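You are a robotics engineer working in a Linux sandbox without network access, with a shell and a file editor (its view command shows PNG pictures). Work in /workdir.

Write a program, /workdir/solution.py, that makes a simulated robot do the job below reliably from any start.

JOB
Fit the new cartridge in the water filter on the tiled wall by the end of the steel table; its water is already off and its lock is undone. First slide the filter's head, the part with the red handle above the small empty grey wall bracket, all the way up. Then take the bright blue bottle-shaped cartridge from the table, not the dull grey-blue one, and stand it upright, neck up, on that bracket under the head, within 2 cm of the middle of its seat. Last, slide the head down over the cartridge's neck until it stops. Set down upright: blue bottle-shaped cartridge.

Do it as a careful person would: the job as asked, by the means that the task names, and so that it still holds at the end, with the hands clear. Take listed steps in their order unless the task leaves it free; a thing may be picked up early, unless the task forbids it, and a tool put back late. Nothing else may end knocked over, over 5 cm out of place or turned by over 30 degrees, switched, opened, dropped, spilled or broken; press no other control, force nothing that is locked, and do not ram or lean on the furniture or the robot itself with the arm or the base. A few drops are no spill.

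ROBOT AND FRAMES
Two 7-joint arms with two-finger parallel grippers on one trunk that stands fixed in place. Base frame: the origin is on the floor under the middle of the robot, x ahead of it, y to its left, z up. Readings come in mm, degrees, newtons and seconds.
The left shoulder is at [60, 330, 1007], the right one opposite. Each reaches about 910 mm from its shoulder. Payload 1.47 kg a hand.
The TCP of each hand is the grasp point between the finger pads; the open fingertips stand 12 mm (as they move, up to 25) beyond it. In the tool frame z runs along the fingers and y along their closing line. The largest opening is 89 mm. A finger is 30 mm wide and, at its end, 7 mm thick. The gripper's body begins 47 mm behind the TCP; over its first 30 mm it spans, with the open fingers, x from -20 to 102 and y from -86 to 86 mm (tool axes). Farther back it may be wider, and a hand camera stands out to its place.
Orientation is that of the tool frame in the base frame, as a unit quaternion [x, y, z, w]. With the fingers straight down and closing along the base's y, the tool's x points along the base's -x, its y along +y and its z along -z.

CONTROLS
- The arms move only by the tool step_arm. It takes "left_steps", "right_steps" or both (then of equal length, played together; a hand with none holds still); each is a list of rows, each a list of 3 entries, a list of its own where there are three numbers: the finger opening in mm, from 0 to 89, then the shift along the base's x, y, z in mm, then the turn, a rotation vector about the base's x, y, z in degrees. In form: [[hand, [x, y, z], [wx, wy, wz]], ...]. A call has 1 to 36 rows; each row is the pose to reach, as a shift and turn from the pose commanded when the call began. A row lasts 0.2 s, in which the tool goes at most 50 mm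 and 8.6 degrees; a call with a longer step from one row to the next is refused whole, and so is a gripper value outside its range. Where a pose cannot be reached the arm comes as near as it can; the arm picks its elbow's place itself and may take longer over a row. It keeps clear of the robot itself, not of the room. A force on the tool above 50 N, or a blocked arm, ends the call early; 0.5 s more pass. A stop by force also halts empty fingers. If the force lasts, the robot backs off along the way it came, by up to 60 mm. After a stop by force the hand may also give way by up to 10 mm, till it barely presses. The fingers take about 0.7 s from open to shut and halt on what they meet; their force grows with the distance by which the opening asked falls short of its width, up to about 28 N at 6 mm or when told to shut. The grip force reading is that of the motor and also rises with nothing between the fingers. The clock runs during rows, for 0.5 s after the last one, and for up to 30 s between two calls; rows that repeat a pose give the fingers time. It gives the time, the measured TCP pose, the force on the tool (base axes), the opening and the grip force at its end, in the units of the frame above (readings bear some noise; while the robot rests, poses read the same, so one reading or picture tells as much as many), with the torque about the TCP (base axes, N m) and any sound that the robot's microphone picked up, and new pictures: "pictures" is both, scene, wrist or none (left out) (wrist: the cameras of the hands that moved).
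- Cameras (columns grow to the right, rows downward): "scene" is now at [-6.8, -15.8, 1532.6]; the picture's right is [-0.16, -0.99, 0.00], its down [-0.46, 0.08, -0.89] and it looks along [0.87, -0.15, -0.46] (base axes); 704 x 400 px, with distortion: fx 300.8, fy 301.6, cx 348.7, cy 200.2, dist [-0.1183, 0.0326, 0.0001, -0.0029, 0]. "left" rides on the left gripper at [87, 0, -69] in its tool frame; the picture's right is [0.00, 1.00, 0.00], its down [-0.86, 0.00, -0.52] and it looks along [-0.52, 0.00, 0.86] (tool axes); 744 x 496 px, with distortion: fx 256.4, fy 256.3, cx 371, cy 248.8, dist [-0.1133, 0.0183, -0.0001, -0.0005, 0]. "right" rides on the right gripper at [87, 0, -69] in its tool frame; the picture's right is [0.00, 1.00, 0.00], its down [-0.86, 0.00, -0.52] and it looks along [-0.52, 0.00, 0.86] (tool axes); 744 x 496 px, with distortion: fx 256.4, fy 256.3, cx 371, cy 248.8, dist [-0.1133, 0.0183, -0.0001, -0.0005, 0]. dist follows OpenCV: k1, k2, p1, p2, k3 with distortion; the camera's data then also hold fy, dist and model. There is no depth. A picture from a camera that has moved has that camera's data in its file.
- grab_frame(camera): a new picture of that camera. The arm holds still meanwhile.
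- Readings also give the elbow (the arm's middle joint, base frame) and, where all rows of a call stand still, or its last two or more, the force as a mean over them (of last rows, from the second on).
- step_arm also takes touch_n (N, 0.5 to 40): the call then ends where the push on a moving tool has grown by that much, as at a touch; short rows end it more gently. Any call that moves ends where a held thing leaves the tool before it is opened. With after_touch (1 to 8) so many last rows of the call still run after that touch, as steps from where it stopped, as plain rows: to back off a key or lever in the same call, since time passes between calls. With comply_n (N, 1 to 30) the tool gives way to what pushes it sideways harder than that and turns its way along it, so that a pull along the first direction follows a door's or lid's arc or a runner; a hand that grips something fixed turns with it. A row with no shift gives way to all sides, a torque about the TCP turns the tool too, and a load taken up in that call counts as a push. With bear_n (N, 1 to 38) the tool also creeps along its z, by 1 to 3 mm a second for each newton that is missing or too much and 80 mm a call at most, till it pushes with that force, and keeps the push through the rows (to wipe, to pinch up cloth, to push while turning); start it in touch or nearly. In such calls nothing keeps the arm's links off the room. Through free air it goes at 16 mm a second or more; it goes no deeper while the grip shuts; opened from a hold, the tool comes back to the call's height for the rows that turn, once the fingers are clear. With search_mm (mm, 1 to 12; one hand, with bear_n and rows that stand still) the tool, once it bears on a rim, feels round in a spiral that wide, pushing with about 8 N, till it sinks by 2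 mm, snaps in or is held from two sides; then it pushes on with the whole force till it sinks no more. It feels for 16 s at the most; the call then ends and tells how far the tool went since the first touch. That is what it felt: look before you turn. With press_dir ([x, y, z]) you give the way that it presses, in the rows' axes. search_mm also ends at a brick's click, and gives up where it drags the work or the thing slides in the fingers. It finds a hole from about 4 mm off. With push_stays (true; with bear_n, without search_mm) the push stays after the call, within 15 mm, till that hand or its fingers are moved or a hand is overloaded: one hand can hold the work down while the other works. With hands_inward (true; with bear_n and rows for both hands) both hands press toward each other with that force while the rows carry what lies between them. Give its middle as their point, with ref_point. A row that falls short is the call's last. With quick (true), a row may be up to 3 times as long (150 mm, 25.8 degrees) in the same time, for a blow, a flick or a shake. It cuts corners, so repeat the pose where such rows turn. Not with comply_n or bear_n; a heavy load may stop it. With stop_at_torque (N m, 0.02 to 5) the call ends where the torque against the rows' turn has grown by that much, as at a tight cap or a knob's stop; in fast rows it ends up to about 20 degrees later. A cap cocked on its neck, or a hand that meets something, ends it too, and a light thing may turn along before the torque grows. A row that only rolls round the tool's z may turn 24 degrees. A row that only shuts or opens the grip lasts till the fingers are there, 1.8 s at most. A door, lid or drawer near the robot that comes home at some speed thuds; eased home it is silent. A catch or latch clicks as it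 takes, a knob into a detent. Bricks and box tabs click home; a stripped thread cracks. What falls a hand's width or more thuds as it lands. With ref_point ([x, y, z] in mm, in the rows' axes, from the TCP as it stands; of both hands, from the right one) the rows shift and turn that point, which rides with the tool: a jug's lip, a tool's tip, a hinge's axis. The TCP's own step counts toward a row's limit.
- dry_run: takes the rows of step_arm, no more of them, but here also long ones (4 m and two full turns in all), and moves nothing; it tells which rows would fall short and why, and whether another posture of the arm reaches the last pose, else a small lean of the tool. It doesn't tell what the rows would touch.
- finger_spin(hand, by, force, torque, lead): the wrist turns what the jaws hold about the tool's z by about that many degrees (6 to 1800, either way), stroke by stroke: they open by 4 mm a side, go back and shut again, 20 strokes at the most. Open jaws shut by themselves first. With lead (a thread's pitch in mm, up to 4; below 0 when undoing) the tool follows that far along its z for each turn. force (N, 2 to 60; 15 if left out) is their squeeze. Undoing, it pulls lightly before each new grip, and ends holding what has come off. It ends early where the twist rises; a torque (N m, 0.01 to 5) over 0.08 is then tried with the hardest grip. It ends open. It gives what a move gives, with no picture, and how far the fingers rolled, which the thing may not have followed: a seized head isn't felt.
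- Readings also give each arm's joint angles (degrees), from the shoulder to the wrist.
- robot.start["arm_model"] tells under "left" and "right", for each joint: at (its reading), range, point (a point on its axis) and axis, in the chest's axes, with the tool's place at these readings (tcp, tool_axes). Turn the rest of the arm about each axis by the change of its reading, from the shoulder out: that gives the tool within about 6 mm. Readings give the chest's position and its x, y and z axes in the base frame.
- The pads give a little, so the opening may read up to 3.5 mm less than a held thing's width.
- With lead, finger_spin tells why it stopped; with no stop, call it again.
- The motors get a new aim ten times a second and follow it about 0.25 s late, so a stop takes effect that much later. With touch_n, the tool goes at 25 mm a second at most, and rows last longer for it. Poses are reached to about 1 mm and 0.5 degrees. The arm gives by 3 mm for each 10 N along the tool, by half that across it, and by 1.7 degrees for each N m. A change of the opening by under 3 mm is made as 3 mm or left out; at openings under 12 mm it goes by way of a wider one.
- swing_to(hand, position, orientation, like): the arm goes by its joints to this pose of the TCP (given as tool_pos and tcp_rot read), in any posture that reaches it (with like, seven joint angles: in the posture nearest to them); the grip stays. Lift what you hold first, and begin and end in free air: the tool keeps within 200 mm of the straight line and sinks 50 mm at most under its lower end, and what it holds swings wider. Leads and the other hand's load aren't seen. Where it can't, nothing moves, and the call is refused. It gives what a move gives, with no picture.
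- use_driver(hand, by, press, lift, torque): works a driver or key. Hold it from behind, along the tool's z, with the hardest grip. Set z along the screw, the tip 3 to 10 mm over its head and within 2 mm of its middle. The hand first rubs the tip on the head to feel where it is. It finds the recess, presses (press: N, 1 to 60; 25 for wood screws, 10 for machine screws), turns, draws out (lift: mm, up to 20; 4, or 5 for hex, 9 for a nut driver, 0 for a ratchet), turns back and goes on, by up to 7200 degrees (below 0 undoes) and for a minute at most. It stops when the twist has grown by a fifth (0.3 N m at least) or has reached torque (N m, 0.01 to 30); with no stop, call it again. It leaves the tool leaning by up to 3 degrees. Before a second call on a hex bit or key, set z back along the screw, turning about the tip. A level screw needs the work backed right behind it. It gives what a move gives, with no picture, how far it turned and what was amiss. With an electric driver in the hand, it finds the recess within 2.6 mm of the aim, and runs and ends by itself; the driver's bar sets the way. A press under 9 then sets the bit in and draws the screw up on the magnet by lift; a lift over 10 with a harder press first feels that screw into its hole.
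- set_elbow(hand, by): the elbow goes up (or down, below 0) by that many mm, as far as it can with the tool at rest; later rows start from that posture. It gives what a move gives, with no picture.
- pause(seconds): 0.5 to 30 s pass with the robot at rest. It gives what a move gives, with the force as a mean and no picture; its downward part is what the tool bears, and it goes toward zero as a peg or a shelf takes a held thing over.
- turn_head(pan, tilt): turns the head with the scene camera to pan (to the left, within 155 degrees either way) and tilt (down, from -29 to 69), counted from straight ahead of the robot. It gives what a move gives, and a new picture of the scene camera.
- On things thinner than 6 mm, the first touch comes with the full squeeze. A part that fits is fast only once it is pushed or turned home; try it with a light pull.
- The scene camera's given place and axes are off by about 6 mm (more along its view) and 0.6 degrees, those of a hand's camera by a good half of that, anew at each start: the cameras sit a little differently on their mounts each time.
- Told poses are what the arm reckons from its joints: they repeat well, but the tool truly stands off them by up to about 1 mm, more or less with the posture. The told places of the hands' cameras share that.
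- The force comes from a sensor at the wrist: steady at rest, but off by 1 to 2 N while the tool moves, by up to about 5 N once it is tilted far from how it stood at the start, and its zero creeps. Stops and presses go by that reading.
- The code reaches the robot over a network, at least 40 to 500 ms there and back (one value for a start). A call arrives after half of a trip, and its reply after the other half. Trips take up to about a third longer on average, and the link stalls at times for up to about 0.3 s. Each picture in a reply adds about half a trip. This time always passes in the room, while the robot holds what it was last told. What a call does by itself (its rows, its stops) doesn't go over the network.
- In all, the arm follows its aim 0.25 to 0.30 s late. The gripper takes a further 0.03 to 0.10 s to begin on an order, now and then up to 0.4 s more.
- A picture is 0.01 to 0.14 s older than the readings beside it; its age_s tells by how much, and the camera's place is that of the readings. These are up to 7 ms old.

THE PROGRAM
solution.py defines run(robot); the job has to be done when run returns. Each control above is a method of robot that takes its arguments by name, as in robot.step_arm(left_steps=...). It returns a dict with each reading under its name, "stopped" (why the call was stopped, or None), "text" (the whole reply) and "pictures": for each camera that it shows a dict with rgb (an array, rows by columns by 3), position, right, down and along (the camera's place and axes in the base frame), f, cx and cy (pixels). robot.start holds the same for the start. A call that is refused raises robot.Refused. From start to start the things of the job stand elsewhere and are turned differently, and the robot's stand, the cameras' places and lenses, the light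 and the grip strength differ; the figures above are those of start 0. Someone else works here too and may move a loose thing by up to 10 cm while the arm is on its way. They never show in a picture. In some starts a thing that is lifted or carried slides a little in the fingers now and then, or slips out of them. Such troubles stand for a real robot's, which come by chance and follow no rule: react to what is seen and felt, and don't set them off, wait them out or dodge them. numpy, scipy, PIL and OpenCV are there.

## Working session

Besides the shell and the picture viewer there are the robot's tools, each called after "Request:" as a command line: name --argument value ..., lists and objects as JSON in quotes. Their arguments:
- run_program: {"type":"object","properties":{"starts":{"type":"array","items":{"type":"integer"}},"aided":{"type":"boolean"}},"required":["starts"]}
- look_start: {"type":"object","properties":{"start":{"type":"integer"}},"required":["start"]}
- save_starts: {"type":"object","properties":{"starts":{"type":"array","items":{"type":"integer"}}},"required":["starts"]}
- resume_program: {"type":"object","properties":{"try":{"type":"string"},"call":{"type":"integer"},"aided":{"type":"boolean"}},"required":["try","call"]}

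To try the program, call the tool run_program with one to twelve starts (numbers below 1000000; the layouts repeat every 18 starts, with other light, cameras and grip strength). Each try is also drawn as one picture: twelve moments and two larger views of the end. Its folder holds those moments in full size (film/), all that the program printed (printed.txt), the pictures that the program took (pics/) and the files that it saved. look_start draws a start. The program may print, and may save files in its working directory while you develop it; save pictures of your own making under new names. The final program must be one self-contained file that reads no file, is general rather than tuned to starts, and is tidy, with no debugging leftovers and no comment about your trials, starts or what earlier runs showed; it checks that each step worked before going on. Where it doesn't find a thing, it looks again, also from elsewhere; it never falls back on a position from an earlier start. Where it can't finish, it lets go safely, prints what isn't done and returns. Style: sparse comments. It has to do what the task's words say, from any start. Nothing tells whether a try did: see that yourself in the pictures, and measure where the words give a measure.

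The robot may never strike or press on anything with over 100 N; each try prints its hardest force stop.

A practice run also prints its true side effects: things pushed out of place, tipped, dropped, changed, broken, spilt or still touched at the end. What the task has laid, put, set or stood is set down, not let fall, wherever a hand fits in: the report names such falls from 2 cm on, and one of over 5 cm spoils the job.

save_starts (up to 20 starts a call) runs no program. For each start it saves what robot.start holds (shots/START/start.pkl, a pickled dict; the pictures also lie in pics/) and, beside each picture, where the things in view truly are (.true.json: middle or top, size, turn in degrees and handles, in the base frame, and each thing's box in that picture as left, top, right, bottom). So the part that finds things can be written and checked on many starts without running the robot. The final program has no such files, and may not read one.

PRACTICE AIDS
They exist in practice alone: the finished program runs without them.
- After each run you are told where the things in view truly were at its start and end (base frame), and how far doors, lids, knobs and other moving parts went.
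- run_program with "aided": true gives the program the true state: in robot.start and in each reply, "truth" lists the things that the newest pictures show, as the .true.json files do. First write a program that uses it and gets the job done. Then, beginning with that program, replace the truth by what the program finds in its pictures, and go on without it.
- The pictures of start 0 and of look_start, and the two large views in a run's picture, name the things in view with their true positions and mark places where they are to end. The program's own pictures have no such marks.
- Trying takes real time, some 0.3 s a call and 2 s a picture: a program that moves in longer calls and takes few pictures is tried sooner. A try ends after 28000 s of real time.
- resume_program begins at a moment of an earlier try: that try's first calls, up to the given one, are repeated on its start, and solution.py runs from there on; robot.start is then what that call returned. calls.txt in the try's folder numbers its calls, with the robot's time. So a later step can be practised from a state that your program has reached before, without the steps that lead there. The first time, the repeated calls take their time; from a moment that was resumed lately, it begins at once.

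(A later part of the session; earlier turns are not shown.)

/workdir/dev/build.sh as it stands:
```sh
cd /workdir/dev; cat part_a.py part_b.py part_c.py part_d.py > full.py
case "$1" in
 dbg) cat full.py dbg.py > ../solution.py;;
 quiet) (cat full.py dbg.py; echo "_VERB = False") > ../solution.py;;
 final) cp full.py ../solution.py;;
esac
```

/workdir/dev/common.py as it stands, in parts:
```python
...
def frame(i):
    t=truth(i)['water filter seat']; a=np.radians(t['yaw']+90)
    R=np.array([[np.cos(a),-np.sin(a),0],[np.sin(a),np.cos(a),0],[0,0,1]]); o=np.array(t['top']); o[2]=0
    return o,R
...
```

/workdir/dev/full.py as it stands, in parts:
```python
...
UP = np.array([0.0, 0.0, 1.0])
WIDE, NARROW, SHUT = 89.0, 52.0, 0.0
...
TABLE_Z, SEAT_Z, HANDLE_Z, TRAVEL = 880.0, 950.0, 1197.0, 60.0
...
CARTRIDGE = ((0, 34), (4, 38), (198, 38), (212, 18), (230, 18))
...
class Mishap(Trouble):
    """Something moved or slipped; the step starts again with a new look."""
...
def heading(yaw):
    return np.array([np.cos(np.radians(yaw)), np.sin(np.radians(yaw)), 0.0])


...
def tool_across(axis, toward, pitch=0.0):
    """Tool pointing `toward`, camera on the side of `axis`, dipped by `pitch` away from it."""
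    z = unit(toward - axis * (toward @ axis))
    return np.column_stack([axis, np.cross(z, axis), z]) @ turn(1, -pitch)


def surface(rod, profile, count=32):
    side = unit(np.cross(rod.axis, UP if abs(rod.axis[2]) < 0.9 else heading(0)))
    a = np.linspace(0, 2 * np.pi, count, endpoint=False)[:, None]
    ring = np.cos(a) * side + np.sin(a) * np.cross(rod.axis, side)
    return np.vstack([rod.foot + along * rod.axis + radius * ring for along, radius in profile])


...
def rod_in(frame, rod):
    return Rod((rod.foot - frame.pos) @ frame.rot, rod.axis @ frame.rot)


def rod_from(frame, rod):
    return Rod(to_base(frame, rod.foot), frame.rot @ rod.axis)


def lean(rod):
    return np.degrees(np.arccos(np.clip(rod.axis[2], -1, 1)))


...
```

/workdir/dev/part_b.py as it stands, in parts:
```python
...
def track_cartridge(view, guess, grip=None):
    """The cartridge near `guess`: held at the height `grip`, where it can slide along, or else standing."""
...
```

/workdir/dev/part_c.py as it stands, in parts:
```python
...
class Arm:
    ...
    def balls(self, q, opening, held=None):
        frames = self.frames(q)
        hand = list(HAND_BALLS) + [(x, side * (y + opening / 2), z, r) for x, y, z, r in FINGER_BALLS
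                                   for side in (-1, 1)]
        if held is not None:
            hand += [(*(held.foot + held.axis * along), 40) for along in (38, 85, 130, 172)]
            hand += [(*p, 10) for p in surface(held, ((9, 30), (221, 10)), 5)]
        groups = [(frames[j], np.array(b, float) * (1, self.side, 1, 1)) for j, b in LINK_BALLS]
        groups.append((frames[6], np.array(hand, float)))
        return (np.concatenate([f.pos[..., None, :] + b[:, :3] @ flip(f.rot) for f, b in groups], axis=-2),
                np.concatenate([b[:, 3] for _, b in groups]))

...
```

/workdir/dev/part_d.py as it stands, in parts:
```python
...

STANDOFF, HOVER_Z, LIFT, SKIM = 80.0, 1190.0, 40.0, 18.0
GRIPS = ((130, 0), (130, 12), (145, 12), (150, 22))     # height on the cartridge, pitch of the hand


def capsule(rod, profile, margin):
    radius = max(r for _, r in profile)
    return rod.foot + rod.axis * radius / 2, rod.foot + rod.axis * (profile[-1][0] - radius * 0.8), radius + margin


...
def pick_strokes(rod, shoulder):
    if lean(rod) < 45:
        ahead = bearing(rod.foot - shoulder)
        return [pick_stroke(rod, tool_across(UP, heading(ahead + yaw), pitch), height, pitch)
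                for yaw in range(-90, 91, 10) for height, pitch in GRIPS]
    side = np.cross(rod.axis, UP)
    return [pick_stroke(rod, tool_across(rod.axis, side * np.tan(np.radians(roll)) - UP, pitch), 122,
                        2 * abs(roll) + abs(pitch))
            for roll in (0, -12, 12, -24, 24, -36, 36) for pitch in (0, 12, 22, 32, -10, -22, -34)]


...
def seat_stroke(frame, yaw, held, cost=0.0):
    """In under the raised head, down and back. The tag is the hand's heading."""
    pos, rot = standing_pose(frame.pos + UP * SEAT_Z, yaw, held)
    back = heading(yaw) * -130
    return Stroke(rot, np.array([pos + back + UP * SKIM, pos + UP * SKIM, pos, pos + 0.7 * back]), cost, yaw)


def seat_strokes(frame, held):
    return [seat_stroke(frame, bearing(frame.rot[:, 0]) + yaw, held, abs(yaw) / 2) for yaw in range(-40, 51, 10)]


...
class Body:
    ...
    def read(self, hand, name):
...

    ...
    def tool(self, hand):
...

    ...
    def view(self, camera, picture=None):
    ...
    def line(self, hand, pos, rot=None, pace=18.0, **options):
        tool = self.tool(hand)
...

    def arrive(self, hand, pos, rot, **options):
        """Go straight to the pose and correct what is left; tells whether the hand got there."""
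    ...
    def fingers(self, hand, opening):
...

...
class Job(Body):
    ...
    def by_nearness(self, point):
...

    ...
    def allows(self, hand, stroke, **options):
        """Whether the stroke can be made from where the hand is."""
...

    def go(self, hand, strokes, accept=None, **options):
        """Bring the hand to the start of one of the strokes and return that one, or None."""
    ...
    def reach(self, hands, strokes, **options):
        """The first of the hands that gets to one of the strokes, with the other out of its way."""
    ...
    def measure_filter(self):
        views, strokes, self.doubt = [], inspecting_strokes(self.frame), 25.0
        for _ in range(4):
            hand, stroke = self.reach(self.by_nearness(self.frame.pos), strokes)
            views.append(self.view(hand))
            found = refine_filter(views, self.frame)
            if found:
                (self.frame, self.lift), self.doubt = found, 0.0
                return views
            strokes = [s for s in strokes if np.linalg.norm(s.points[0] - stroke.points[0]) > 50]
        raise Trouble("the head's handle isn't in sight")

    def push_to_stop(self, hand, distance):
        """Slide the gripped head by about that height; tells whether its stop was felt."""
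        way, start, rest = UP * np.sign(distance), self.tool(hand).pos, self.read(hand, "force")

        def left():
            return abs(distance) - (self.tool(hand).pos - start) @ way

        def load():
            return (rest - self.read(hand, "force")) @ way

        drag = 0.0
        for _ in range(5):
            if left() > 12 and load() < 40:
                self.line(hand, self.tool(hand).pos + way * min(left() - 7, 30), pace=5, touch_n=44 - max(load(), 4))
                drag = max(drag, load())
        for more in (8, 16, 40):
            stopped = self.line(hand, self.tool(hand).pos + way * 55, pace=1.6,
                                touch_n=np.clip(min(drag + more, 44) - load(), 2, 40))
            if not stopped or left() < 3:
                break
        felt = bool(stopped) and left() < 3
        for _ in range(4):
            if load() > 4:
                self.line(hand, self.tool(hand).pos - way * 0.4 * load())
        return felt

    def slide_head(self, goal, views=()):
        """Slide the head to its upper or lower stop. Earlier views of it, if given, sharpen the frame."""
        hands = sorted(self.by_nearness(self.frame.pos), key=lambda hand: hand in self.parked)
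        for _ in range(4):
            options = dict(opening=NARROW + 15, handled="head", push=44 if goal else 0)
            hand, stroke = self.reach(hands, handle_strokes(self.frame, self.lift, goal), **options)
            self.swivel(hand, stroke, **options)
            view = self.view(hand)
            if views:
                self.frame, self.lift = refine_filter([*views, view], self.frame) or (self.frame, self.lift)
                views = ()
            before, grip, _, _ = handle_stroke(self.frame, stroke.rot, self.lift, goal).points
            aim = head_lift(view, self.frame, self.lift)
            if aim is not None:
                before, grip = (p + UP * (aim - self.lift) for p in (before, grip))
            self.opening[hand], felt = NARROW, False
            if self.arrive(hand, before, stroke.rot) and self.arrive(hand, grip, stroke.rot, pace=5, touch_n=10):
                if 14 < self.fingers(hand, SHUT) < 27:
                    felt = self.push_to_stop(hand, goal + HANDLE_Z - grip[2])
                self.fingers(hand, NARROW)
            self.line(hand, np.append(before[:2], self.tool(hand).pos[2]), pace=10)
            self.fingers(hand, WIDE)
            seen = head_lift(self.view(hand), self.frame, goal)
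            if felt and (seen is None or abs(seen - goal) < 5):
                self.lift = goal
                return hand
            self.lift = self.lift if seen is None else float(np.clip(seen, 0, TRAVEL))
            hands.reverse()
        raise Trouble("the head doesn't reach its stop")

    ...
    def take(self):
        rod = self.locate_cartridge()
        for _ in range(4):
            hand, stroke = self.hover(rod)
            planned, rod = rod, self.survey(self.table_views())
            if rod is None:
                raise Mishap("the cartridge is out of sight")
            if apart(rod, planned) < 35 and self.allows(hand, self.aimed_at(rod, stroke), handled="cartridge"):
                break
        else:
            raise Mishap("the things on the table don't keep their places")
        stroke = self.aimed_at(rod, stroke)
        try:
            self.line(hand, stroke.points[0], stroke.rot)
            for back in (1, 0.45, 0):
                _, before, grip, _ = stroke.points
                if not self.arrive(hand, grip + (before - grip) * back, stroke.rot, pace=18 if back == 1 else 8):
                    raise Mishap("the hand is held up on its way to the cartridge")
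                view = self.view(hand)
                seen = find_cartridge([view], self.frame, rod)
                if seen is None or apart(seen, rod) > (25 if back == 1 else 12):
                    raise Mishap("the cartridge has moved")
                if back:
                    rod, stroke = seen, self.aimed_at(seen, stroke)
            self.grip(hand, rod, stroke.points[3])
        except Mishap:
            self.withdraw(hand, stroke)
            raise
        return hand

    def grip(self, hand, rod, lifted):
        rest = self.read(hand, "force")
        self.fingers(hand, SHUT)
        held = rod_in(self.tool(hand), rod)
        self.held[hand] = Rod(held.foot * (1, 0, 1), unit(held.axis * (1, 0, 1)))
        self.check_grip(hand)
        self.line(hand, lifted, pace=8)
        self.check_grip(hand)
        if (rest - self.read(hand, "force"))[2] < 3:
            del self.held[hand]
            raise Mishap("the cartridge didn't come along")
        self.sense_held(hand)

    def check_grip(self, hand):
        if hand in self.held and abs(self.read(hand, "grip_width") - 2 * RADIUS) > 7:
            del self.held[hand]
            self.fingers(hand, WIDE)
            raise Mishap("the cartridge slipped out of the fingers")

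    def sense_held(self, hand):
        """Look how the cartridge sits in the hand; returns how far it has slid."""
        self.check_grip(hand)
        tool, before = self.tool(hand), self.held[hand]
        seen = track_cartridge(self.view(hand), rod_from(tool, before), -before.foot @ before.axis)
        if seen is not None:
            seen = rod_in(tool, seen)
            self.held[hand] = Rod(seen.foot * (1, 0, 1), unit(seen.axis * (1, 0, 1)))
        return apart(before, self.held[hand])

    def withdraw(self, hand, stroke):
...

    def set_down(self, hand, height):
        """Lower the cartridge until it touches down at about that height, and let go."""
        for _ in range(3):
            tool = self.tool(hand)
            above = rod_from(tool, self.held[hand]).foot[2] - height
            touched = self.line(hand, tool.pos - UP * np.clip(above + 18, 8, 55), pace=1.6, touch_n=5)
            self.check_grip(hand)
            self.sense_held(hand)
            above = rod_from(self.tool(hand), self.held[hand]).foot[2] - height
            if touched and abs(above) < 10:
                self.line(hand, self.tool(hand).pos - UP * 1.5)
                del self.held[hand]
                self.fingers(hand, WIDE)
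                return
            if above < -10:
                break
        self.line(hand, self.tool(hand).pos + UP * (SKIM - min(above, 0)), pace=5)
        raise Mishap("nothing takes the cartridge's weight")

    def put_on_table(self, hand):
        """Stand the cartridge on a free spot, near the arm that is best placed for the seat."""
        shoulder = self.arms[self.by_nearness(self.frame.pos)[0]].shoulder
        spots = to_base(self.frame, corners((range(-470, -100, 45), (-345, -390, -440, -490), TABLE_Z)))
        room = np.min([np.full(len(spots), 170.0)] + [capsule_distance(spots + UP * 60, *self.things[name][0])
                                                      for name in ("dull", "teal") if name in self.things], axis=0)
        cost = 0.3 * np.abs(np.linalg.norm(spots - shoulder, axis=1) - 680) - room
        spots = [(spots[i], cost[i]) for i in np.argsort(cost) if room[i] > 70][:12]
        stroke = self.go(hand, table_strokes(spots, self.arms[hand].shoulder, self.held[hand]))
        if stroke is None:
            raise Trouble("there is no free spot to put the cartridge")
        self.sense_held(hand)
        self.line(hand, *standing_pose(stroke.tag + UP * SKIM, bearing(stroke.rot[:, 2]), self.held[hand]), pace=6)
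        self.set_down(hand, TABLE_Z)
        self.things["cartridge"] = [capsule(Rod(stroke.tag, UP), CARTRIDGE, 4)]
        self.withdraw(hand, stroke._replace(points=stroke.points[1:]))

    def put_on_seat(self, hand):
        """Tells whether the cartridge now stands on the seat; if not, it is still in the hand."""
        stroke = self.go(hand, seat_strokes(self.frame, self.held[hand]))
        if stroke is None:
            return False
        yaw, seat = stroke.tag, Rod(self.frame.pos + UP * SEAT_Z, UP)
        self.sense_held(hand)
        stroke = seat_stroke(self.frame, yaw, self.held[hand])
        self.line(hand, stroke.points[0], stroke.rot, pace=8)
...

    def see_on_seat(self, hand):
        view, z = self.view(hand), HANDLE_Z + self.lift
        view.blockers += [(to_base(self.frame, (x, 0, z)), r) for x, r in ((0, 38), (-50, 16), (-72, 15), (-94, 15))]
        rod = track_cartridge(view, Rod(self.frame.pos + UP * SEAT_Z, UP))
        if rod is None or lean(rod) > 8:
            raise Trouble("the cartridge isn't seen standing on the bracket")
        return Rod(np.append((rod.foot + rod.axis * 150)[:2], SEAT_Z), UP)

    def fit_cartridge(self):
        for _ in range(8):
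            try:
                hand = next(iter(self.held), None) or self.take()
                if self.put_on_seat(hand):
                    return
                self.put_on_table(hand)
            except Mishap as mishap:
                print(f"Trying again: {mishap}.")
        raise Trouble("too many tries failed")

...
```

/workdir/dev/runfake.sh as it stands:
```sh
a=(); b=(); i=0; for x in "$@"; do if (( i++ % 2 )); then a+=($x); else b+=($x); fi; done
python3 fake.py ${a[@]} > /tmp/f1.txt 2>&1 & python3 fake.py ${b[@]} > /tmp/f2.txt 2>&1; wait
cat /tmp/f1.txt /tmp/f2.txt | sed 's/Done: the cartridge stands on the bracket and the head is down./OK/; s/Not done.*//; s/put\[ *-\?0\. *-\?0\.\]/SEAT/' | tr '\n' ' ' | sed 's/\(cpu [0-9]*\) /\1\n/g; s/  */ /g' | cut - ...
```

```bash
cd /workdir/dev; python3 - <<'E'
s=open('part_c.py').read()
s=s.replace('''            hand += [(*(held.foot + held.axis * along), 40) for along in (38, 85, 130, 172)]
''','''            hand += [(*(held.foot + held.axis * along), 40) for along in (18, 60, 100, 136, 172)]
''')
open('part_c.py','w').write(s)
s=open('part_d.py').read()
s=s.replace("hand, stroke = self.reach(self.by_nearness(self.frame.pos), strokes)\n","hand, stroke = self.reach(self.by_nearness(self.frame.pos), strokes, push=HARD_PUSH)\n")
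s=s.replace('push=44 if goal else 0)','push=HARD_PUSH if goal else 0)')
s=s.replace('touch_n=44 - max(load(), 4))','touch_n=HARD_PUSH - max(load(), 4))').replace('min(drag + more, 44)','min(drag + more, HARD_PUSH)')
s=s.replace("STANDOFF, HOVER_Z, LIFT, SKIM = 80.0, 1190.0, 40.0, 18.0\n","STANDOFF, HOVER_Z, LIFT, SKIM = 80.0, 1190.0, 40.0, 18.0\nHARD_PUSH = 44.0\n")
s=s.replace('''            self.withdraw(hand, stroke)
            raise
        return hand
''','''            self.withdraw(hand, stroke)
            raise
        lowest = surface(self.carried(hand), CARTRIDGE)[:, 2].min()
        if lowest < TABLE_Z + LIFT - 10:
            self.line(hand, self.tool(hand).pos + UP * (TABLE_Z + LIFT - lowest), pace=8)
        return hand
''')
s=s.replace('''    def check_grip(self, hand):''','''    def carried(self, hand):
        return rod_from(self.tool(hand), self.held[hand])

    def check_grip(self, hand):''')
s=s.replace('''        tool, before = self.tool(hand), self.held[hand]
        seen = track_cartridge(self.view(hand), rod_from(tool, before), -before.foot @ before.axis)
        if seen is not None:
            seen = rod_in(tool, seen)''','''        before = self.held[hand]
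        seen = track_cartridge(self.view(hand), self.carried(hand), -before.foot @ before.axis)
        if seen is not None:
            seen = rod_in(self.tool(hand), seen)''')
a=s.index('    def set_down(self');b=s.index('    def put_on_table')
s=s[:a]+'''    def set_down(self, hand, height):
        """Lower the cartridge and let go if it touches down at about that height; tells whether it did."""
        above = self.carried(hand).foot[2] - height
        for _ in range(3):
            touched = self.line(hand, self.tool(hand).pos - UP * np.clip(above + 18, 8, 55), pace=1.6, touch_n=5)
            self.sense_held(hand)
            above = self.carried(hand).foot[2] - height
            if touched and abs(above) < 10:
                self.line(hand, self.tool(hand).pos - UP * 1.5)
                del self.held[hand]
                self.fingers(hand, WIDE)
                return True
            if above < -10:
                break
        self.line(hand, self.tool(hand).pos + UP * (8 - min(above, 0)), pace=5)
        return False

'''+s[b:]
s=s.replace('''        self.set_down(hand, TABLE_Z)
''','''        if not self.set_down(hand, TABLE_Z):
            raise Mishap("the table doesn't take the cartridge's weight")
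''')
a=s.index('    def put_on_seat');b=s.index('    def see_on_seat')
s=s[:a]+'''    def off_seat(self, rod):
        return np.linalg.norm((rod.foot - self.frame.pos)[:2])

    def put_on_seat(self, hand):
        """Tells whether the cartridge now stands on the seat; if not, it is still in the hand."""
        for _ in range(5):
            stroke = self.go(hand, seat_strokes(self.frame, self.held[hand]))
            if stroke is None:
                break
            if self.sense_held(hand) < 12 and self.slip_under_head(hand, stroke.tag):
                return True
        return False

    def slip_under_head(self, hand, yaw):
        stroke = seat_stroke(self.frame, yaw, self.held[hand])
        self.line(hand, stroke.points[0], stroke.rot, pace=8)
        if not self.allows(hand, stroke):
            return False
        self.arrive(hand, stroke.points[1], stroke.rot, pace=5, touch_n=6)
        self.sense_held(hand)
        if self.off_seat(self.carried(hand)) > 10 or lean(self.carried(hand)) > 6:
            self.line(hand, self.tool(hand).pos + UP * np.clip(SEAT_Z + 8 - self.carried(hand).foot[2], 0, 10))
        elif self.set_down(hand, SEAT_Z):
            grip = self.tool(hand)
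            self.line(hand, grip.pos - heading(yaw) * 90, pace=8)
            rod = self.see_on_seat(hand)
            self.things["cartridge"] = [capsule(rod, CARTRIDGE, 2)]
            if self.off_seat(rod) < 12:
                return True
            pos = np.append(rod.foot[:2], grip.pos[2]) - 2 * heading(yaw)
            self.line(hand, pos - heading(yaw) * 90)
            self.arrive(hand, pos, grip.rot, pace=8)
            self.grip(hand, rod, pos + UP * SKIM)
        self.line(hand, np.append(stroke.points[0][:2], self.tool(hand).pos[2]), pace=8)
        return False

'''+s[b:]
open('part_d.py','w').write(s)
E
sh build.sh dbg; time bash runfake.sh $(seq 0 17)
```

```text
1 OK S43 Lhead60 Lpick(h147 p12) SEAT S45 Lhead0 calls 45 rows 456 kinfail 0 cpu 9
3 OK S38 Lhead60 Rpick(h121 p-10) put[-470. -345.] Lpick(h130 p0) SEAT S28 Lhead0 calls 66 rows 674 kinfail 1 cpu 12
5 OK e-35 e-35 e-35 e-35 e-35 e-35 e-35 e-24 S43 Lhead60 Lpick(h147 p12) SEAT S31 Lhead0 calls 48 rows 504 kinfail 0 cpu 11
7 OK S51 Lhead60 Rpick(h147 p12) SEAT S21 Rhead0 calls 48 rows 490 kinfail 0 cpu 8
9 OK S30 Lhead60 Rpick(h132 p12) put[-470. -345.] Rpick(h130 p0) SEAT S20 Rhead0 calls 64 rows 625 kinfail 0 cpu 24
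11 OK S39 Lhead60 Lpick(h147 p12) SEAT S33 Lhead0 calls 46 rows 481 kinfail 0 cpu 8
13 OK e14 S41 Lhead60 Lpick(h130 p-0) SEAT S35 Lhead0 calls 46 rows 489 kinfail 0 cpu 9
15 OK S38 Rhead60 Rpick(h147 p12) SEAT S26 Rhead0 calls 49 rows 511 kinfail 0 cpu 8
17 OK S39 Lhead60 Rpick(h130 p-0) put[-470. -345.] Lpick(h130 p0) SEAT S36 Lhead0 calls 69 rows 700 kinfail 0 cpu 13
0 OK e-8 S43 Lhead60 Rpick(h130 p-0) SEAT S21 Rhead0 calls 54 rows 573 kinfail 0 cpu 7
2 OK e21 S43 Lhead60 Lpick(h130 p0) SEAT S35 Lhead0 calls 46 rows 495 kinfail 0 cpu 10
4 OK S34 Lhead60 Lpick(h147 p12) SEAT S38 Lhead0 calls 48 rows 497 kinfail 0 cpu 11
6 OK S42 Lhead60 Rpick(h147 p12) SEAT S21 Rhead0 calls 46 rows 468 kinfail 0 cpu 8
8 OK e-11 S42 Lhead60 Rpick(h147 p12) SEAT S21 Rhead0 calls 50 rows 520 kinfail 1 cpu 9
10 OK S28 Rhead60 Rpick(h147 p12) SEAT S31 Rhead0 calls 49 rows 511 kinfail 0 cpu 9
12 OK S26 Lhead60 Rpick(h130 p-0) SEAT S21 Rhead0 calls 50 rows 522 kinfail 0 cpu 10
14 OK e-35 S42 Lhead60 Lpick(h147 p12) SEAT S28 Lhead0 calls 47 rows 480 kinfail 0 cpu 9
16 OK e14 S44 Lhead60 Lpick(h147 p12) SEAT S30 Lhead0 calls 46 rows 488 kinfail 0 cpu 9
real	1m42.373s
user	3m2.981s
sys	0m1.235s
```

```bash
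cd /workdir/dev; python3 - <<'E'
s=open('part_d.py').read()
s=s.replace('''            self.grip(hand, rod, stroke.points[3])
''','''            slid = self.grip(hand, rod, stroke.points[3])
            if slid > 15 and lean(self.carried(hand)) < 6 and self.set_down(hand, TABLE_Z):
                raise Mishap("the cartridge slid in the fingers")
''')
s=s.replace('''    def grip(self, hand, rod, lifted):
''','''    def grip(self, hand, rod, lifted):
        """Shut the fingers and lift; returns how far the cartridge slid meanwhile."""
''')
s=s.replace('''            raise Mishap("the cartridge didn't come along")
        self.sense_held(hand)
''','''            raise Mishap("the cartridge didn't come along")
        return self.sense_held(hand)
''')
s=s.replace('''tool_across(UP, heading(ahead + yaw), pitch), height, pitch)
                for yaw in range(-90, 91, 10) for height, pitch in GRIPS]''','''tool_across(UP, heading(ahead + yaw), pitch), height, cost)
                for yaw in range(-90, 91, 10) for height, pitch, cost in GRIPS]''')
s=s.replace('''GRIPS = ((130, 0), (130, 12), (145, 12), (150, 22))     # height on the cartridge, pitch of the hand''','''GRIPS = ((130, 0, 0), (130, 12, 10), (145, 12, 50), (150, 22, 80))     # height on the cartridge, pitch, cost''')
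s=s.replace('''    def fit_cartridge(self):
        for _ in range(8):''','''    def fit_cartridge(self):
        for _ in range(12):''')
open('part_d.py','w').write(s)
E
sh build.sh dbg; time bash runfake.sh 0 1 2 3 9 10 17 13
```

```text
1 OK S44 Lhead60 Lpick(h132 p12) SEAT S24 Lhead0 calls 48 rows 493 kinfail 1 cpu 11
3 OK e-35 S28 Lhead60 Rpick(h121 p-10) put[-470. -345.] Lpick(h130 p-0) SEAT S36 Lhead0 calls 70 rows 730 kinfail 1 cpu 13
10 OK S28 Rhead60 Rpick(h130 p0) SEAT S28 Rhead0 calls 51 rows 533 kinfail 0 cpu 10
13 OK e23 S41 Lhead60 Lpick(h130 p-0) SEAT S37 Lhead0 calls 48 rows 497 kinfail 0 cpu 9
0 OK S36 Lhead60 Rpick(h130 p-0) SEAT S21 Rhead0 calls 49 rows 497 kinfail 0 cpu 8
2 OK e-35 e-35 e-35 e-35 e-35 e-35 e-16 S44 Lhead60 Lpick(h130 p0) SEAT S30 Lhead0 calls 50 rows 543 kinfail 0 cpu 11
9 OK S28 Lhead60 Rpick(h132 p12) SEAT S30 Rhead0 calls 49 rows 522 kinfail 0 cpu 9
17 OK S39 Lhead60 Rpick(h130 p-0) put[-425. -345.] Lpick(h130 p-0) SEAT S27 Lhead0 calls 69 rows 712 kinfail 0 cpu 13
real	0m42.509s
user	1m22.231s
sys	0m1.587s
```

Request:
run_program --starts '[23,24,26,29,30,31,33,34,39,45]' --aided true

```text
start 23: the program ran to its end; ended at 158 s after 71 calls; force stops 0; side effects: none; picture: runs/013_start23/film.png
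truly, at the start (base frame, mm): filter head middle [685.0, 614.0, 1205.0], slid to -0.0 (shut 0.0, open 60.0); new filter cartridge middle [635.0, -48.0, 995.0], turned -148.0 degrees; water filter seat top [694.0, 624.0, 950.0], turned -45.0 degrees
truly, at the end (base frame, mm): filter head middle [685.0, 614.0, 1205.0], slid to -0.0 (shut 0.0, open 60.0); new filter cartridge middle [690.0, 619.0, 1065.0], turned -20.0 degrees; water filter seat top [694.0, 624.0, 950.0], turned -45.0 degrees; water filter flush button middle [654.0, 583.0, 1325.0], slid to -0.0 (shut 0.0, open 4.0); filter head lock middle [749.0, 562.0, 1219.0], turned to 90.0 degrees (shut 0.0, open 90.0); measuring jug middle [478.0, 724.0, 1025.0], turned -45.0 degrees
truly, parts that move: filter head slides from 0 (shut) to 60 (open) mm: -0 at the start, -0 to 60 on the way, -0 at the end; water filter flush button slides from 0 (shut) to 4 (open) mm: -0 at the start, -0 to -0 on the way, -0 at the end; filter head lock turns from 0 (shut) to 90 (open) degrees: 90 at the start, 90 to 90 on the way, 90 at the end
Done: the cartridge stands on the bracket and the head is down.

start 24: the program ran to its end; ended at 156 s after 71 calls; force stops 0; side effects: none; picture: runs/013_start24/film.png
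truly, at the start (base frame, mm): filter head middle [818.0, 50.0, 1205.0], slid to -0.0 (shut 0.0, open 60.0); new filter cartridge middle [595.0, -385.0, 995.0], turned 77.0 degrees; water filter seat top [832.0, 50.0, 950.0], turned -90.0 degrees
truly, at the end (base frame, mm): filter head middle [818.0, 50.0, 1205.0], slid to -0.0 (shut 0.0, open 60.0); new filter cartridge middle [832.0, 50.0, 1065.0], turned 153.0 degrees; water filter seat top [832.0, 50.0, 950.0], turned -90.0 degrees; water filter flush button middle [775.0, 50.0, 1325.0], slid to -0.0 (shut 0.0, open 4.0); filter head lock middle [827.0, -32.0, 1219.0], turned to 90.0 degrees (shut 0.0, open 90.0); measuring jug middle [750.0, 274.0, 1025.0], turned -90.0 degrees; water filter valve middle [833.0, -43.0, 1570.0], turned to -0.0 degrees (shut 0.0, open 90.0)
truly, parts that move: filter head slides from 0 (shut) to 60 (open) mm: -0 at the start, -0 to 60 on the way, -0 at the end; water filter flush button slides from 0 (shut) to 4 (open) mm: -0 at the start, -0 to -0 on the way, -0 at the end; filter head lock turns from 0 (shut) to 90 (open) degrees: 90 at the start, 90 to 90 on the way, 90 at the end; water filter valve turns from 0 (shut) to 90 (open) degrees: -0 at the start, -0 to -0 on the way, -0 at the end
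Done: the cartridge stands on the bracket and the head is down.

start 26: the program ran to its end; ended at 341 s after 174 calls; force stops 0; side effects: none; picture: runs/013_start26/film.png
truly, at the start (base frame, mm): filter head middle [768.0, 100.0, 1205.0], slid to -0.0 (shut 0.0, open 60.0); new filter cartridge middle [465.0, -325.0, 995.0], turned 82.0 degrees; water filter seat top [782.0, 100.0, 950.0], turned -90.0 degrees; water filter flush button middle [725.0, 100.0, 1325.0], slid to -0.0 (shut 0.0, open 4.0)
truly, at the end (base frame, mm): filter head middle [768.0, 100.0, 1205.0], slid to -0.0 (shut 0.0, open 60.0); new filter cartridge middle [779.0, 101.0, 1065.0], turned 154.0 degrees; water filter seat top [782.0, 100.0, 950.0], turned -90.0 degrees; water filter flush button middle [725.0, 100.0, 1325.0], slid to -0.0 (shut 0.0, open 4.0); filter head lock middle [777.0, 18.0, 1219.0], turned to 90.0 degrees (shut 0.0, open 90.0); measuring jug middle [700.0, 324.0, 1025.0], turned -90.0 degrees; water filter valve middle [783.0, 7.0, 1570.0], turned to -0.0 degrees (shut 0.0, open 90.0)
truly, parts that move: filter head slides from 0 (shut) to 60 (open) mm: -0 at the start, -0 to 60 on the way, -0 at the end; water filter flush button slides from 0 (shut) to 4 (open) mm: -0 at the start, -0 to -0 on the way, -0 at the end; filter head lock turns from 0 (shut) to 90 (open) degrees: 90 at the start, 90 to 90 on the way, 90 at the end; water filter valve turns from 0 (shut) to 90 (open) degrees: -0 at the start, -0 to -0 on the way, -0 at the end
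Trying again: the cartridge has moved.
Trying again: the cartridge has moved.
Trying again: the cartridge slid in the fingers.
Done: the cartridge stands on the bracket and the head is down.

start 29: the program ran to its end; ended at 229 s after 95 calls; force stops 0; side effects: none; picture: runs/013_start29/film.png
truly, at the start (base frame, mm): filter head middle [649.0, 579.0, 1205.0], slid to -0.0 (shut 0.0, open 60.0); new filter cartridge middle [635.0, 21.0, 995.0], turned -128.0 degrees; water filter seat top [659.0, 588.0, 950.0], turned -45.0 degrees
truly, at the end (base frame, mm): filter head middle [649.0, 579.0, 1205.0], slid to -0.0 (shut 0.0, open 60.0); new filter cartridge middle [654.0, 587.0, 1065.0], turned -9.0 degrees; water filter seat top [659.0, 588.0, 950.0], turned -45.0 degrees; water filter flush button middle [619.0, 548.0, 1325.0], slid to -0.0 (shut 0.0, open 4.0); filter head lock middle [714.0, 527.0, 1219.0], turned to 90.0 degrees (shut 0.0, open 90.0); measuring jug middle [443.0, 689.0, 1025.0], turned -45.0 degrees
truly, parts that move: filter head slides from 0 (shut) to 60 (open) mm: -0 at the start, -0 to 60 on the way, -0 at the end; water filter flush button slides from 0 (shut) to 4 (open) mm: -0 at the start, -0 to -0 on the way, -0 at the end; water filter valve turns from 0 (shut) to 90 (open) degrees: -0 at the start, -0 to -0 on the way, -0 at the end; filter head lock turns from 0 (shut) to 90 (open) degrees: 90 at the start, 90 to 90 on the way, 90 at the end
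Done: the cartridge stands on the bracket and the head is down.

start 30: the program ran to its end; ended at 153 s after 72 calls; force stops 0; side effects: none; picture: runs/013_start30/film.png
truly, at the start (base frame, mm): filter head middle [818.0, 50.0, 1205.0], slid to -0.0 (shut 0.0, open 60.0); new filter cartridge middle [505.0, -273.0, 995.0], turned 6.0 degrees; water filter seat top [832.0, 50.0, 950.0], turned -90.0 degrees
truly, at the end (base frame, mm): filter head middle [818.0, 50.0, 1205.0], slid to -0.0 (shut 0.0, open 60.0); new filter cartridge middle [830.0, 51.0, 1065.0], turned 90.0 degrees; water filter seat top [832.0, 50.0, 950.0], turned -90.0 degrees; water filter flush button middle [775.0, 50.0, 1325.0], slid to -0.0 (shut 0.0, open 4.0); filter head lock middle [827.0, -32.0, 1219.0], turned to 90.0 degrees (shut 0.0, open 90.0); measuring jug middle [750.0, 274.0, 1025.0], turned -90.0 degrees; water filter valve middle [833.0, -43.0, 1570.0], turned to -0.0 degrees (shut 0.0, open 90.0)
truly, parts that move: filter head slides from 0 (shut) to 60 (open) mm: -0 at the start, -0 to 60 on the way, -0 at the end; water filter flush button slides from 0 (shut) to 4 (open) mm: -0 at the start, -0 to -0 on the way, -0 at the end; filter head lock turns from 0 (shut) to 90 (open) degrees: 90 at the start, 90 to 90 on the way, 90 at the end; water filter valve turns from 0 (shut) to 90 (open) degrees: -0 at the start, -0 to -0 on the way, -0 at the end
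Done: the cartridge stands on the bracket and the head is down.

start 31: the program ran to its end; ended at 209 s after 83 calls; force stops 0; side effects: none; picture: runs/013_start31/film.png
truly, at the start (base frame, mm): filter head middle [649.0, 579.0, 1205.0], slid to -0.0 (shut 0.0, open 60.0); new filter cartridge middle [658.0, 68.0, 995.0], turned 133.0 degrees; water filter seat top [659.0, 588.0, 950.0], turned -45.0 degrees
truly, at the end (base frame, mm): filter head middle [649.0, 579.0, 1205.0], slid to -0.0 (shut 0.0, open 60.0); new filter cartridge middle [658.0, 587.0, 1065.0], turned -108.0 degrees; water filter seat top [659.0, 588.0, 950.0], turned -45.0 degrees; water filter flush button middle [619.0, 548.0, 1325.0], slid to -0.0 (shut 0.0, open 4.0); filter head lock middle [714.0, 527.0, 1219.0], turned to 90.0 degrees (shut 0.0, open 90.0); measuring jug middle [443.0, 689.0, 1025.0], turned -45.0 degrees
truly, parts that move: filter head slides from 0 (shut) to 60 (open) mm: -0 at the start, -0 to 60 on the way, -0 at the end; water filter flush button slides from 0 (shut) to 4 (open) mm: -0 at the start, -0 to -0 on the way, -0 at the end; water filter valve turns from 0 (shut) to 90 (open) degrees: -0 at the start, -0 to -0 on the way, -0 at the end; filter head lock turns from 0 (shut) to 90 (open) degrees: 90 at the start, 90 to 90 on the way, 90 at the end
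Done: the cartridge stands on the bracket and the head is down.

start 33: the program ran to its end; ended at 239 s after 105 calls; force stops 0; side effects: none; picture: runs/013_start33/film.png
truly, at the start (base frame, mm): filter head middle [818.0, 0.0, 1205.0], slid to -0.0 (shut 0.0, open 60.0); new filter cartridge middle [541.0, -379.0, 995.0], turned -172.0 degrees; water filter seat top [832.0, 0.0, 950.0], turned -90.0 degrees
truly, at the end (base frame, mm): filter head middle [818.0, 0.0, 1205.0], slid to -0.0 (shut 0.0, open 60.0); new filter cartridge middle [832.0, -4.0, 1065.0], turned 145.0 degrees; water filter seat top [832.0, 0.0, 950.0], turned -90.0 degrees; water filter flush button middle [775.0, 0.0, 1325.0], slid to -0.0 (shut 0.0, open 4.0); filter head lock middle [827.0, -82.0, 1219.0], turned to 90.0 degrees (shut 0.0, open 90.0); measuring jug middle [750.0, 224.0, 1025.0], turned -90.0 degrees; water filter valve middle [833.0, -93.0, 1570.0], turned to -0.0 degrees (shut 0.0, open 90.0)
truly, parts that move: filter head slides from 0 (shut) to 60 (open) mm: -0 at the start, -0 to 60 on the way, -0 at the end; water filter flush button slides from 0 (shut) to 4 (open) mm: -0 at the start, -0 to -0 on the way, -0 at the end; filter head lock turns from 0 (shut) to 90 (open) degrees: 90 at the start, 90 to 90 on the way, 90 at the end; water filter valve turns from 0 (shut) to 90 (open) degrees: -0 at the start, -0 to -0 on the way, -0 at the end
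Trying again: the cartridge slid in the fingers.
Done: the cartridge stands on the bracket and the head is down.

start 34: the program ran to its end; ended at 508 s after 212 calls; force stops 0; side effects: new cartridge tipped; new cartridge on the floor; picture: runs/013_start34/film.png
truly, at the start (base frame, mm): filter head middle [649.0, 649.0, 1205.0], slid to -0.0 (shut 0.0, open 60.0); new filter cartridge middle [771.0, 71.0, 995.0], turned -131.0 degrees; water filter seat top [659.0, 659.0, 950.0], turned -45.0 degrees
truly, at the end (base frame, mm): filter head middle [649.0, 649.0, 1265.0], slid to 60.0 (shut 0.0, open 60.0); new filter cartridge middle [612.0, 658.0, 38.0], turned -155.0 degrees; water filter seat top [659.0, 659.0, 950.0], turned -45.0 degrees; water filter flush button middle [619.0, 619.0, 1325.0], slid to -0.0 (shut 0.0, open 4.0); filter head lock middle [714.0, 598.0, 1219.0], turned to 90.0 degrees (shut 0.0, open 90.0)
truly, parts that move: filter head slides from 0 (shut) to 60 (open) mm: -0 at the start, -0 to 60 on the way, 60 at the end; water filter flush button slides from 0 (shut) to 4 (open) mm: -0 at the start, -0 to -0 on the way, -0 at the end; filter head lock turns from 0 (shut) to 90 (open) degrees: 90 at the start, 90 to 90 on the way, 90 at the end; water filter valve turns from 0 (shut) to 90 (open) degrees: -0 at the start, -0 to -0 on the way, -0 at the end
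Trying again: the cartridge slipped out of the fingers.
Trying again: the cartridge is out of sight.
Trying again: the cartridge is out of sight.
Trying again: the cartridge is out of sight.
Trying again: the cartridge is out of sight.
Trying again: the cartridge is out of sight.
Trying again: the cartridge is out of sight.
Trying again: the cartridge is out of sight.
Trying again: the cartridge is out of sight.
Trying again: the cartridge is out of sight.
Trying again: the cartridge is out of sight.
Trying again: the cartridge is out of sight.
Stopped: too many tries failed. Not done: stand the cartridge on the bracket; slide the head down.

start 39: the program ran to its end; ended at 247 s after 109 calls; force stops 0; side effects: none; picture: runs/013_start39/film.png
truly, at the start (base frame, mm): filter head middle [868.0, 50.0, 1205.0], slid to -0.0 (shut 0.0, open 60.0); new filter cartridge middle [531.0, -405.0, 917.0], turned 43.0 degrees; water filter seat top [882.0, 50.0, 950.0], turned -90.0 degrees
truly, at the end (base frame, mm): filter head middle [868.0, 50.0, 1205.0], slid to -0.0 (shut 0.0, open 60.0); new filter cartridge middle [879.0, 50.0, 1065.0], turned -177.0 degrees; water filter seat top [882.0, 50.0, 950.0], turned -90.0 degrees; water filter flush button middle [825.0, 50.0, 1325.0], slid to -0.0 (shut 0.0, open 4.0); filter head lock middle [877.0, -32.0, 1219.0], turned to 90.0 degrees (shut 0.0, open 90.0); measuring jug middle [800.0, 274.0, 1025.0], turned -90.0 degrees
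truly, parts that move: filter head slides from 0 (shut) to 60 (open) mm: -0 at the start, -0 to 60 on the way, -0 at the end; water filter flush button slides from 0 (shut) to 4 (open) mm: -0 at the start, -0 to -0 on the way, -0 at the end; filter head lock turns from 0 (shut) to 90 (open) degrees: 90 at the start, 90 to 90 on the way, 90 at the end; water filter valve turns from 0 (shut) to 90 (open) degrees: -0 at the start, -0 to -0 on the way, -0 at the end
Done: the cartridge stands on the bracket and the head is down.

start 45: the program ran to its end; ended at 152 s after 68 calls; force stops 0; side effects: none; picture: runs/013_start45/film.png
truly, at the start (base frame, mm): filter head middle [868.0, 0.0, 1205.0], slid to -0.0 (shut 0.0, open 60.0); new filter cartridge middle [457.0, -489.0, 995.0], turned -1.0 degrees; water filter seat top [882.0, 0.0, 950.0], turned -90.0 degrees
truly, at the end (base frame, mm): filter head middle [868.0, 0.0, 1205.0], slid to -0.0 (shut 0.0, open 60.0); new filter cartridge middle [881.0, 0.0, 1065.0], turned 102.0 degrees; water filter seat top [882.0, 0.0, 950.0], turned -90.0 degrees; water filter flush button middle [825.0, 0.0, 1325.0], slid to -0.0 (shut 0.0, open 4.0); filter head lock middle [877.0, -82.0, 1219.0], turned to 90.0 degrees (shut 0.0, open 90.0); measuring jug middle [800.0, 224.0, 1025.0], turned -90.0 degrees; water filter valve middle [883.0, -93.0, 1570.0], turned to -0.0 degrees (shut 0.0, open 90.0)
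truly, parts that move: filter head slides from 0 (shut) to 60 (open) mm: -0 at the start, -0 to 60 on the way, -0 at the end; water filter flush button slides from 0 (shut) to 4 (open) mm: -0 at the start, -0 to -0 on the way, -0 at the end; filter head lock turns from 0 (shut) to 90 (open) degrees: 90 at the start, 90 to 90 on the way, 90 at the end; water filter valve turns from 0 (shut) to 90 (open) degrees: -0 at the start, -0 to -0 on the way, -0 at the end
Done: the cartridge stands on the bracket and the head is down.
```

```bash
cd /workdir/runs; awk '/slide_head 60/{p=1} p{print} /out of sight/{if(++n==2)exit}' 013_start34/log.txt | grep -v camera_shift | cut -c1-190
```

```text
#33 t85.5 cpu10 slide_head 60.0 
    #34 t89.7 l n10 d[  13.9 -172.1  146.9] tnNone p[556.2, 369.3, 1397.8] F[0.0, -0.4, 0.2] w88.8  
    #35 t92.5 l n10 d[-120.3 -176.2   82.2] tnNone p[435.7, 192.8, 1480.3] F[0.2, -0.3, 0.1] w88.8  
#35 t92.5 cpu11 travel left True
#35 t92.5 cpu11 park left 
#35 t92.5 cpu11 park right 
  #38 find_other: ('dull', (array([-140., -522.,  880.]), np.float64(1.0)))
  #38 find_other: ('teal', (array([-446., -592.,  880.]), np.float64(1.0)))
  #38 find_cartridge: (3, 'mid[768.4  70.7 995. ] lean0.0 ERR[-2.6 -0.3  0. ] tilt0')
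#38 t93.8 cpu14 park right 
    #39 t102.7 l n10 d[ 177.7  -44.9 -134.9] tnNone p[614.0, 148.3, 1344.7] F[0.4, -0.4, -0.3] w88.8  
    #40 t105.5 l n10 d[ 140.6    1.4 -154.7] tnNone p[754.9, 150.0, 1190.5] F[0.4, -0.6, -0.2] w88.8  
#40 t105.5 cpu16 travel left True
  #43 find_other: ('dull', (array([-142., -520.,  880.]), np.float64(1.0)))
  #43 find_other: ('teal', (array([-446., -594.,  880.]), np.float64(1.0)))
  #43 find_cartridge: (3, 'mid[770.8  69.6 995. ] lean0.0 ERR[-0.2 -1.4  0. ] tilt0')
#43 t106.8 cpu18 allows left True
    #44 t111.3 l n2 d[ 2.5 -1.  -0.9] tnNone p[756.6, 148.7, 1190.2] F[0.5, -0.8, -0.1] w88.8  
    #45 t114.3 l n11 d[   0.5   -0.1 -162.7] tnNone p[757.0, 148.3, 1027.2] F[0.8, -0.6, 0.3] w88.8  
  #46 find_cartridge: (1, 'mid[771.8  68.2 995. ] lean0.0 ERR[ 0.8 -2.8  0. ] tilt0')
    #47 t117.0 l n7 d[  8.4 -43.5  -8.5] tnNone p[765.5, 104.8, 1018.3] F[0.6, -0.6, 0.0] w88.8  
  #48 find_cartridge: (1, 'mid[771.9  68.1 995. ] lean0.0 ERR[ 0.9 -2.9  0. ] tilt0')
    #49 t119.5 l n6 d[  6.  -34.8  -6.6] tnNone p[771.5, 69.8, 1011.9] F[0.6, -0.8, -0.4] w88.8  
  #50 find_cartridge: (1, 'mid[772.   67.2 995. ] lean0.0 ERR[ 1.  -3.8  0. ] tilt0')
    #51 t121.8 l n4 d[0 0 0] tnNone p[771.8, 70.2, 1012.1] F[0.8, -1.2, 0.0] w75.2  
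    #52 t123.9 l n6 d[-0.3 -0.2 39.1] tnNone p[771.3, 70.0, 1050.1] F[0.4, -0.8, -9.1] w75.2  
  #53 track_cartridge: mid[ 771.7   67.2 1030.2] lean0.1 ERR[ 0.7 -3.8 -2.8] tilt0
#53 t123.9 cpu19 sense_held left 2.942081622404403
#53 t123.9 cpu19 grip left 
#53 t123.9 cpu19 take 
    #54 t129.0 l n13 d[-53.   80.4 268. ] tnNone p[718.9, 150.3, 1318.4] F[0.5, -1.0, -8.7] w75.2  
    #55 t131.0 l n12 d[-57.4 232.7 -28.7] tnNone p[696.6, 239.5, 1345.2] F[0.3, -0.7, 0.4] w0.0 in row 5 (left hand): the held thing left the tool; the commanded pose is now the measured one
#55 t131.0 cpu20 travel left False
    #56 t133.2 l n4 d[0 0 0] tnNone p[696.5, 239.3, 1345.3] F[0.3, -0.7, 0.3] w88.8  
Trying again: the cartridge slipped out of the fingers.
    #57 t137.9 l n13 d[-238.    55.7  134.7] tnNone p[458.6, 295.3, 1479.6] F[0.3, -0.4, 0.2] w88.8  
#57 t137.9 cpu22 travel left True
#57 t137.9 cpu22 park left 
#57 t137.9 cpu22 park right 
  #60 find_other: ('dull', (array([-140., -522.,  880.]), np.float64(1.0)))
  #60 find_other: ('teal', (array([-444., -594.,  880.]), np.float64(1.0)))
  #60 find_cartridge: (3, 'mid[522.7 175.2 918. ] lean90.0 ERR[ -89.3 -482.8  880. ] tilt90')
#60 t139.2 cpu25 park right 
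    #61 t150.4 l n15 d[  37.4  -84.4 -142.4] tnNone p[495.8, 211.2, 1337.4] F[0.3, -0.3, 0.3] w88.8  
    #62 t154.0 l n14 d[   8.5  -36.2 -147.4] tnNone p[504.9, 175.1, 1189.5] F[0.4, 0.2, 0.7] w88.8  
#62 t154.0 cpu28 travel left True
  #65 find_other: ('dull', (array([-144., -522.,  880.]), np.float64(1.0)))
  #65 find_other: ('teal', (array([-444., -592.,  880.]), np.float64(1.0)))
  #65 find_cartridge: (3, None)
Trying again: the cartridge is out of sight.
    #66 t162.2 l n15 d[-32.2  31.9 214.7] tnNone p[472.3, 207.0, 1405.0] F[0.5, -0.2, 0.5] w88.8  
    #67 t165.8 l n14 d[-73.6  93.3 135. ] tnNone p[398.3, 299.6, 1540.4] F[0.2, -0.6, 0.4] w88.8  
#67 t165.8 cpu31 travel left True
#67 t165.8 cpu31 park left 
#67 t165.8 cpu31 park right 
  #70 find_other: ('dull', (array([-140., -522.,  880.]), np.float64(1.0)))
  #70 find_other: ('teal', (array([-446., -594.,  880.]), np.float64(1.0)))
  #70 find_cartridge: (3, None)
    #71 t174.8 l n12 d[ 219.3  -18.6 -160.1] tnNone p[618.0, 282.7, 1379.9] F[0.4, -0.6, 0.3] w88.8  
#71 t174.8 cpu34 travel left True
  #74 find_other: ('dull', (array([-140., -522.,  880.]), np.float64(1.0)))
  #74 find_other: ('teal', (array([-442., -594.,  880.]), np.float64(1.0)))
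  #74 find_cartridge: (3, 'mid[599.1 209.4 918. ] lean90.0 ERR[ -12.9 -448.6  880. ] tilt90')
    #75 t182.8 l n9 d[-159.5   12.5  100.1] tnNone p[458.6, 293.6, 1479.7] F[0.2, -0.3, 0.3] w88.8  
#75 t182.8 cpu36 travel left True
#75 t182.8 cpu36 park left 
#75 t182.8 cpu37 park right 
    #76 t188.4 l n10 d[ 108.9  -11.2 -181.3] tnNone p[567.5, 282.2, 1298.9] F[0.3, -0.6, 0.3] w88.8  
    #77 t191.0 l n9 d[  29.6  -54.5 -108.9] tnNone p[597.5, 227.8, 1189.8] F[0.3, -0.6, 0.6] w88.3  
#77 t191.0 cpu39 travel left True
  #80 find_other: ('dull', (array([-140., -522.,  880.]), np.float64(1.0)))
  #80 find_other: ('teal', (array([-444., -592.,  880.]), np.float64(1.0)))
  #80 find_cartridge: (3, None)
Trying again: the cartridge is out of sight.
```

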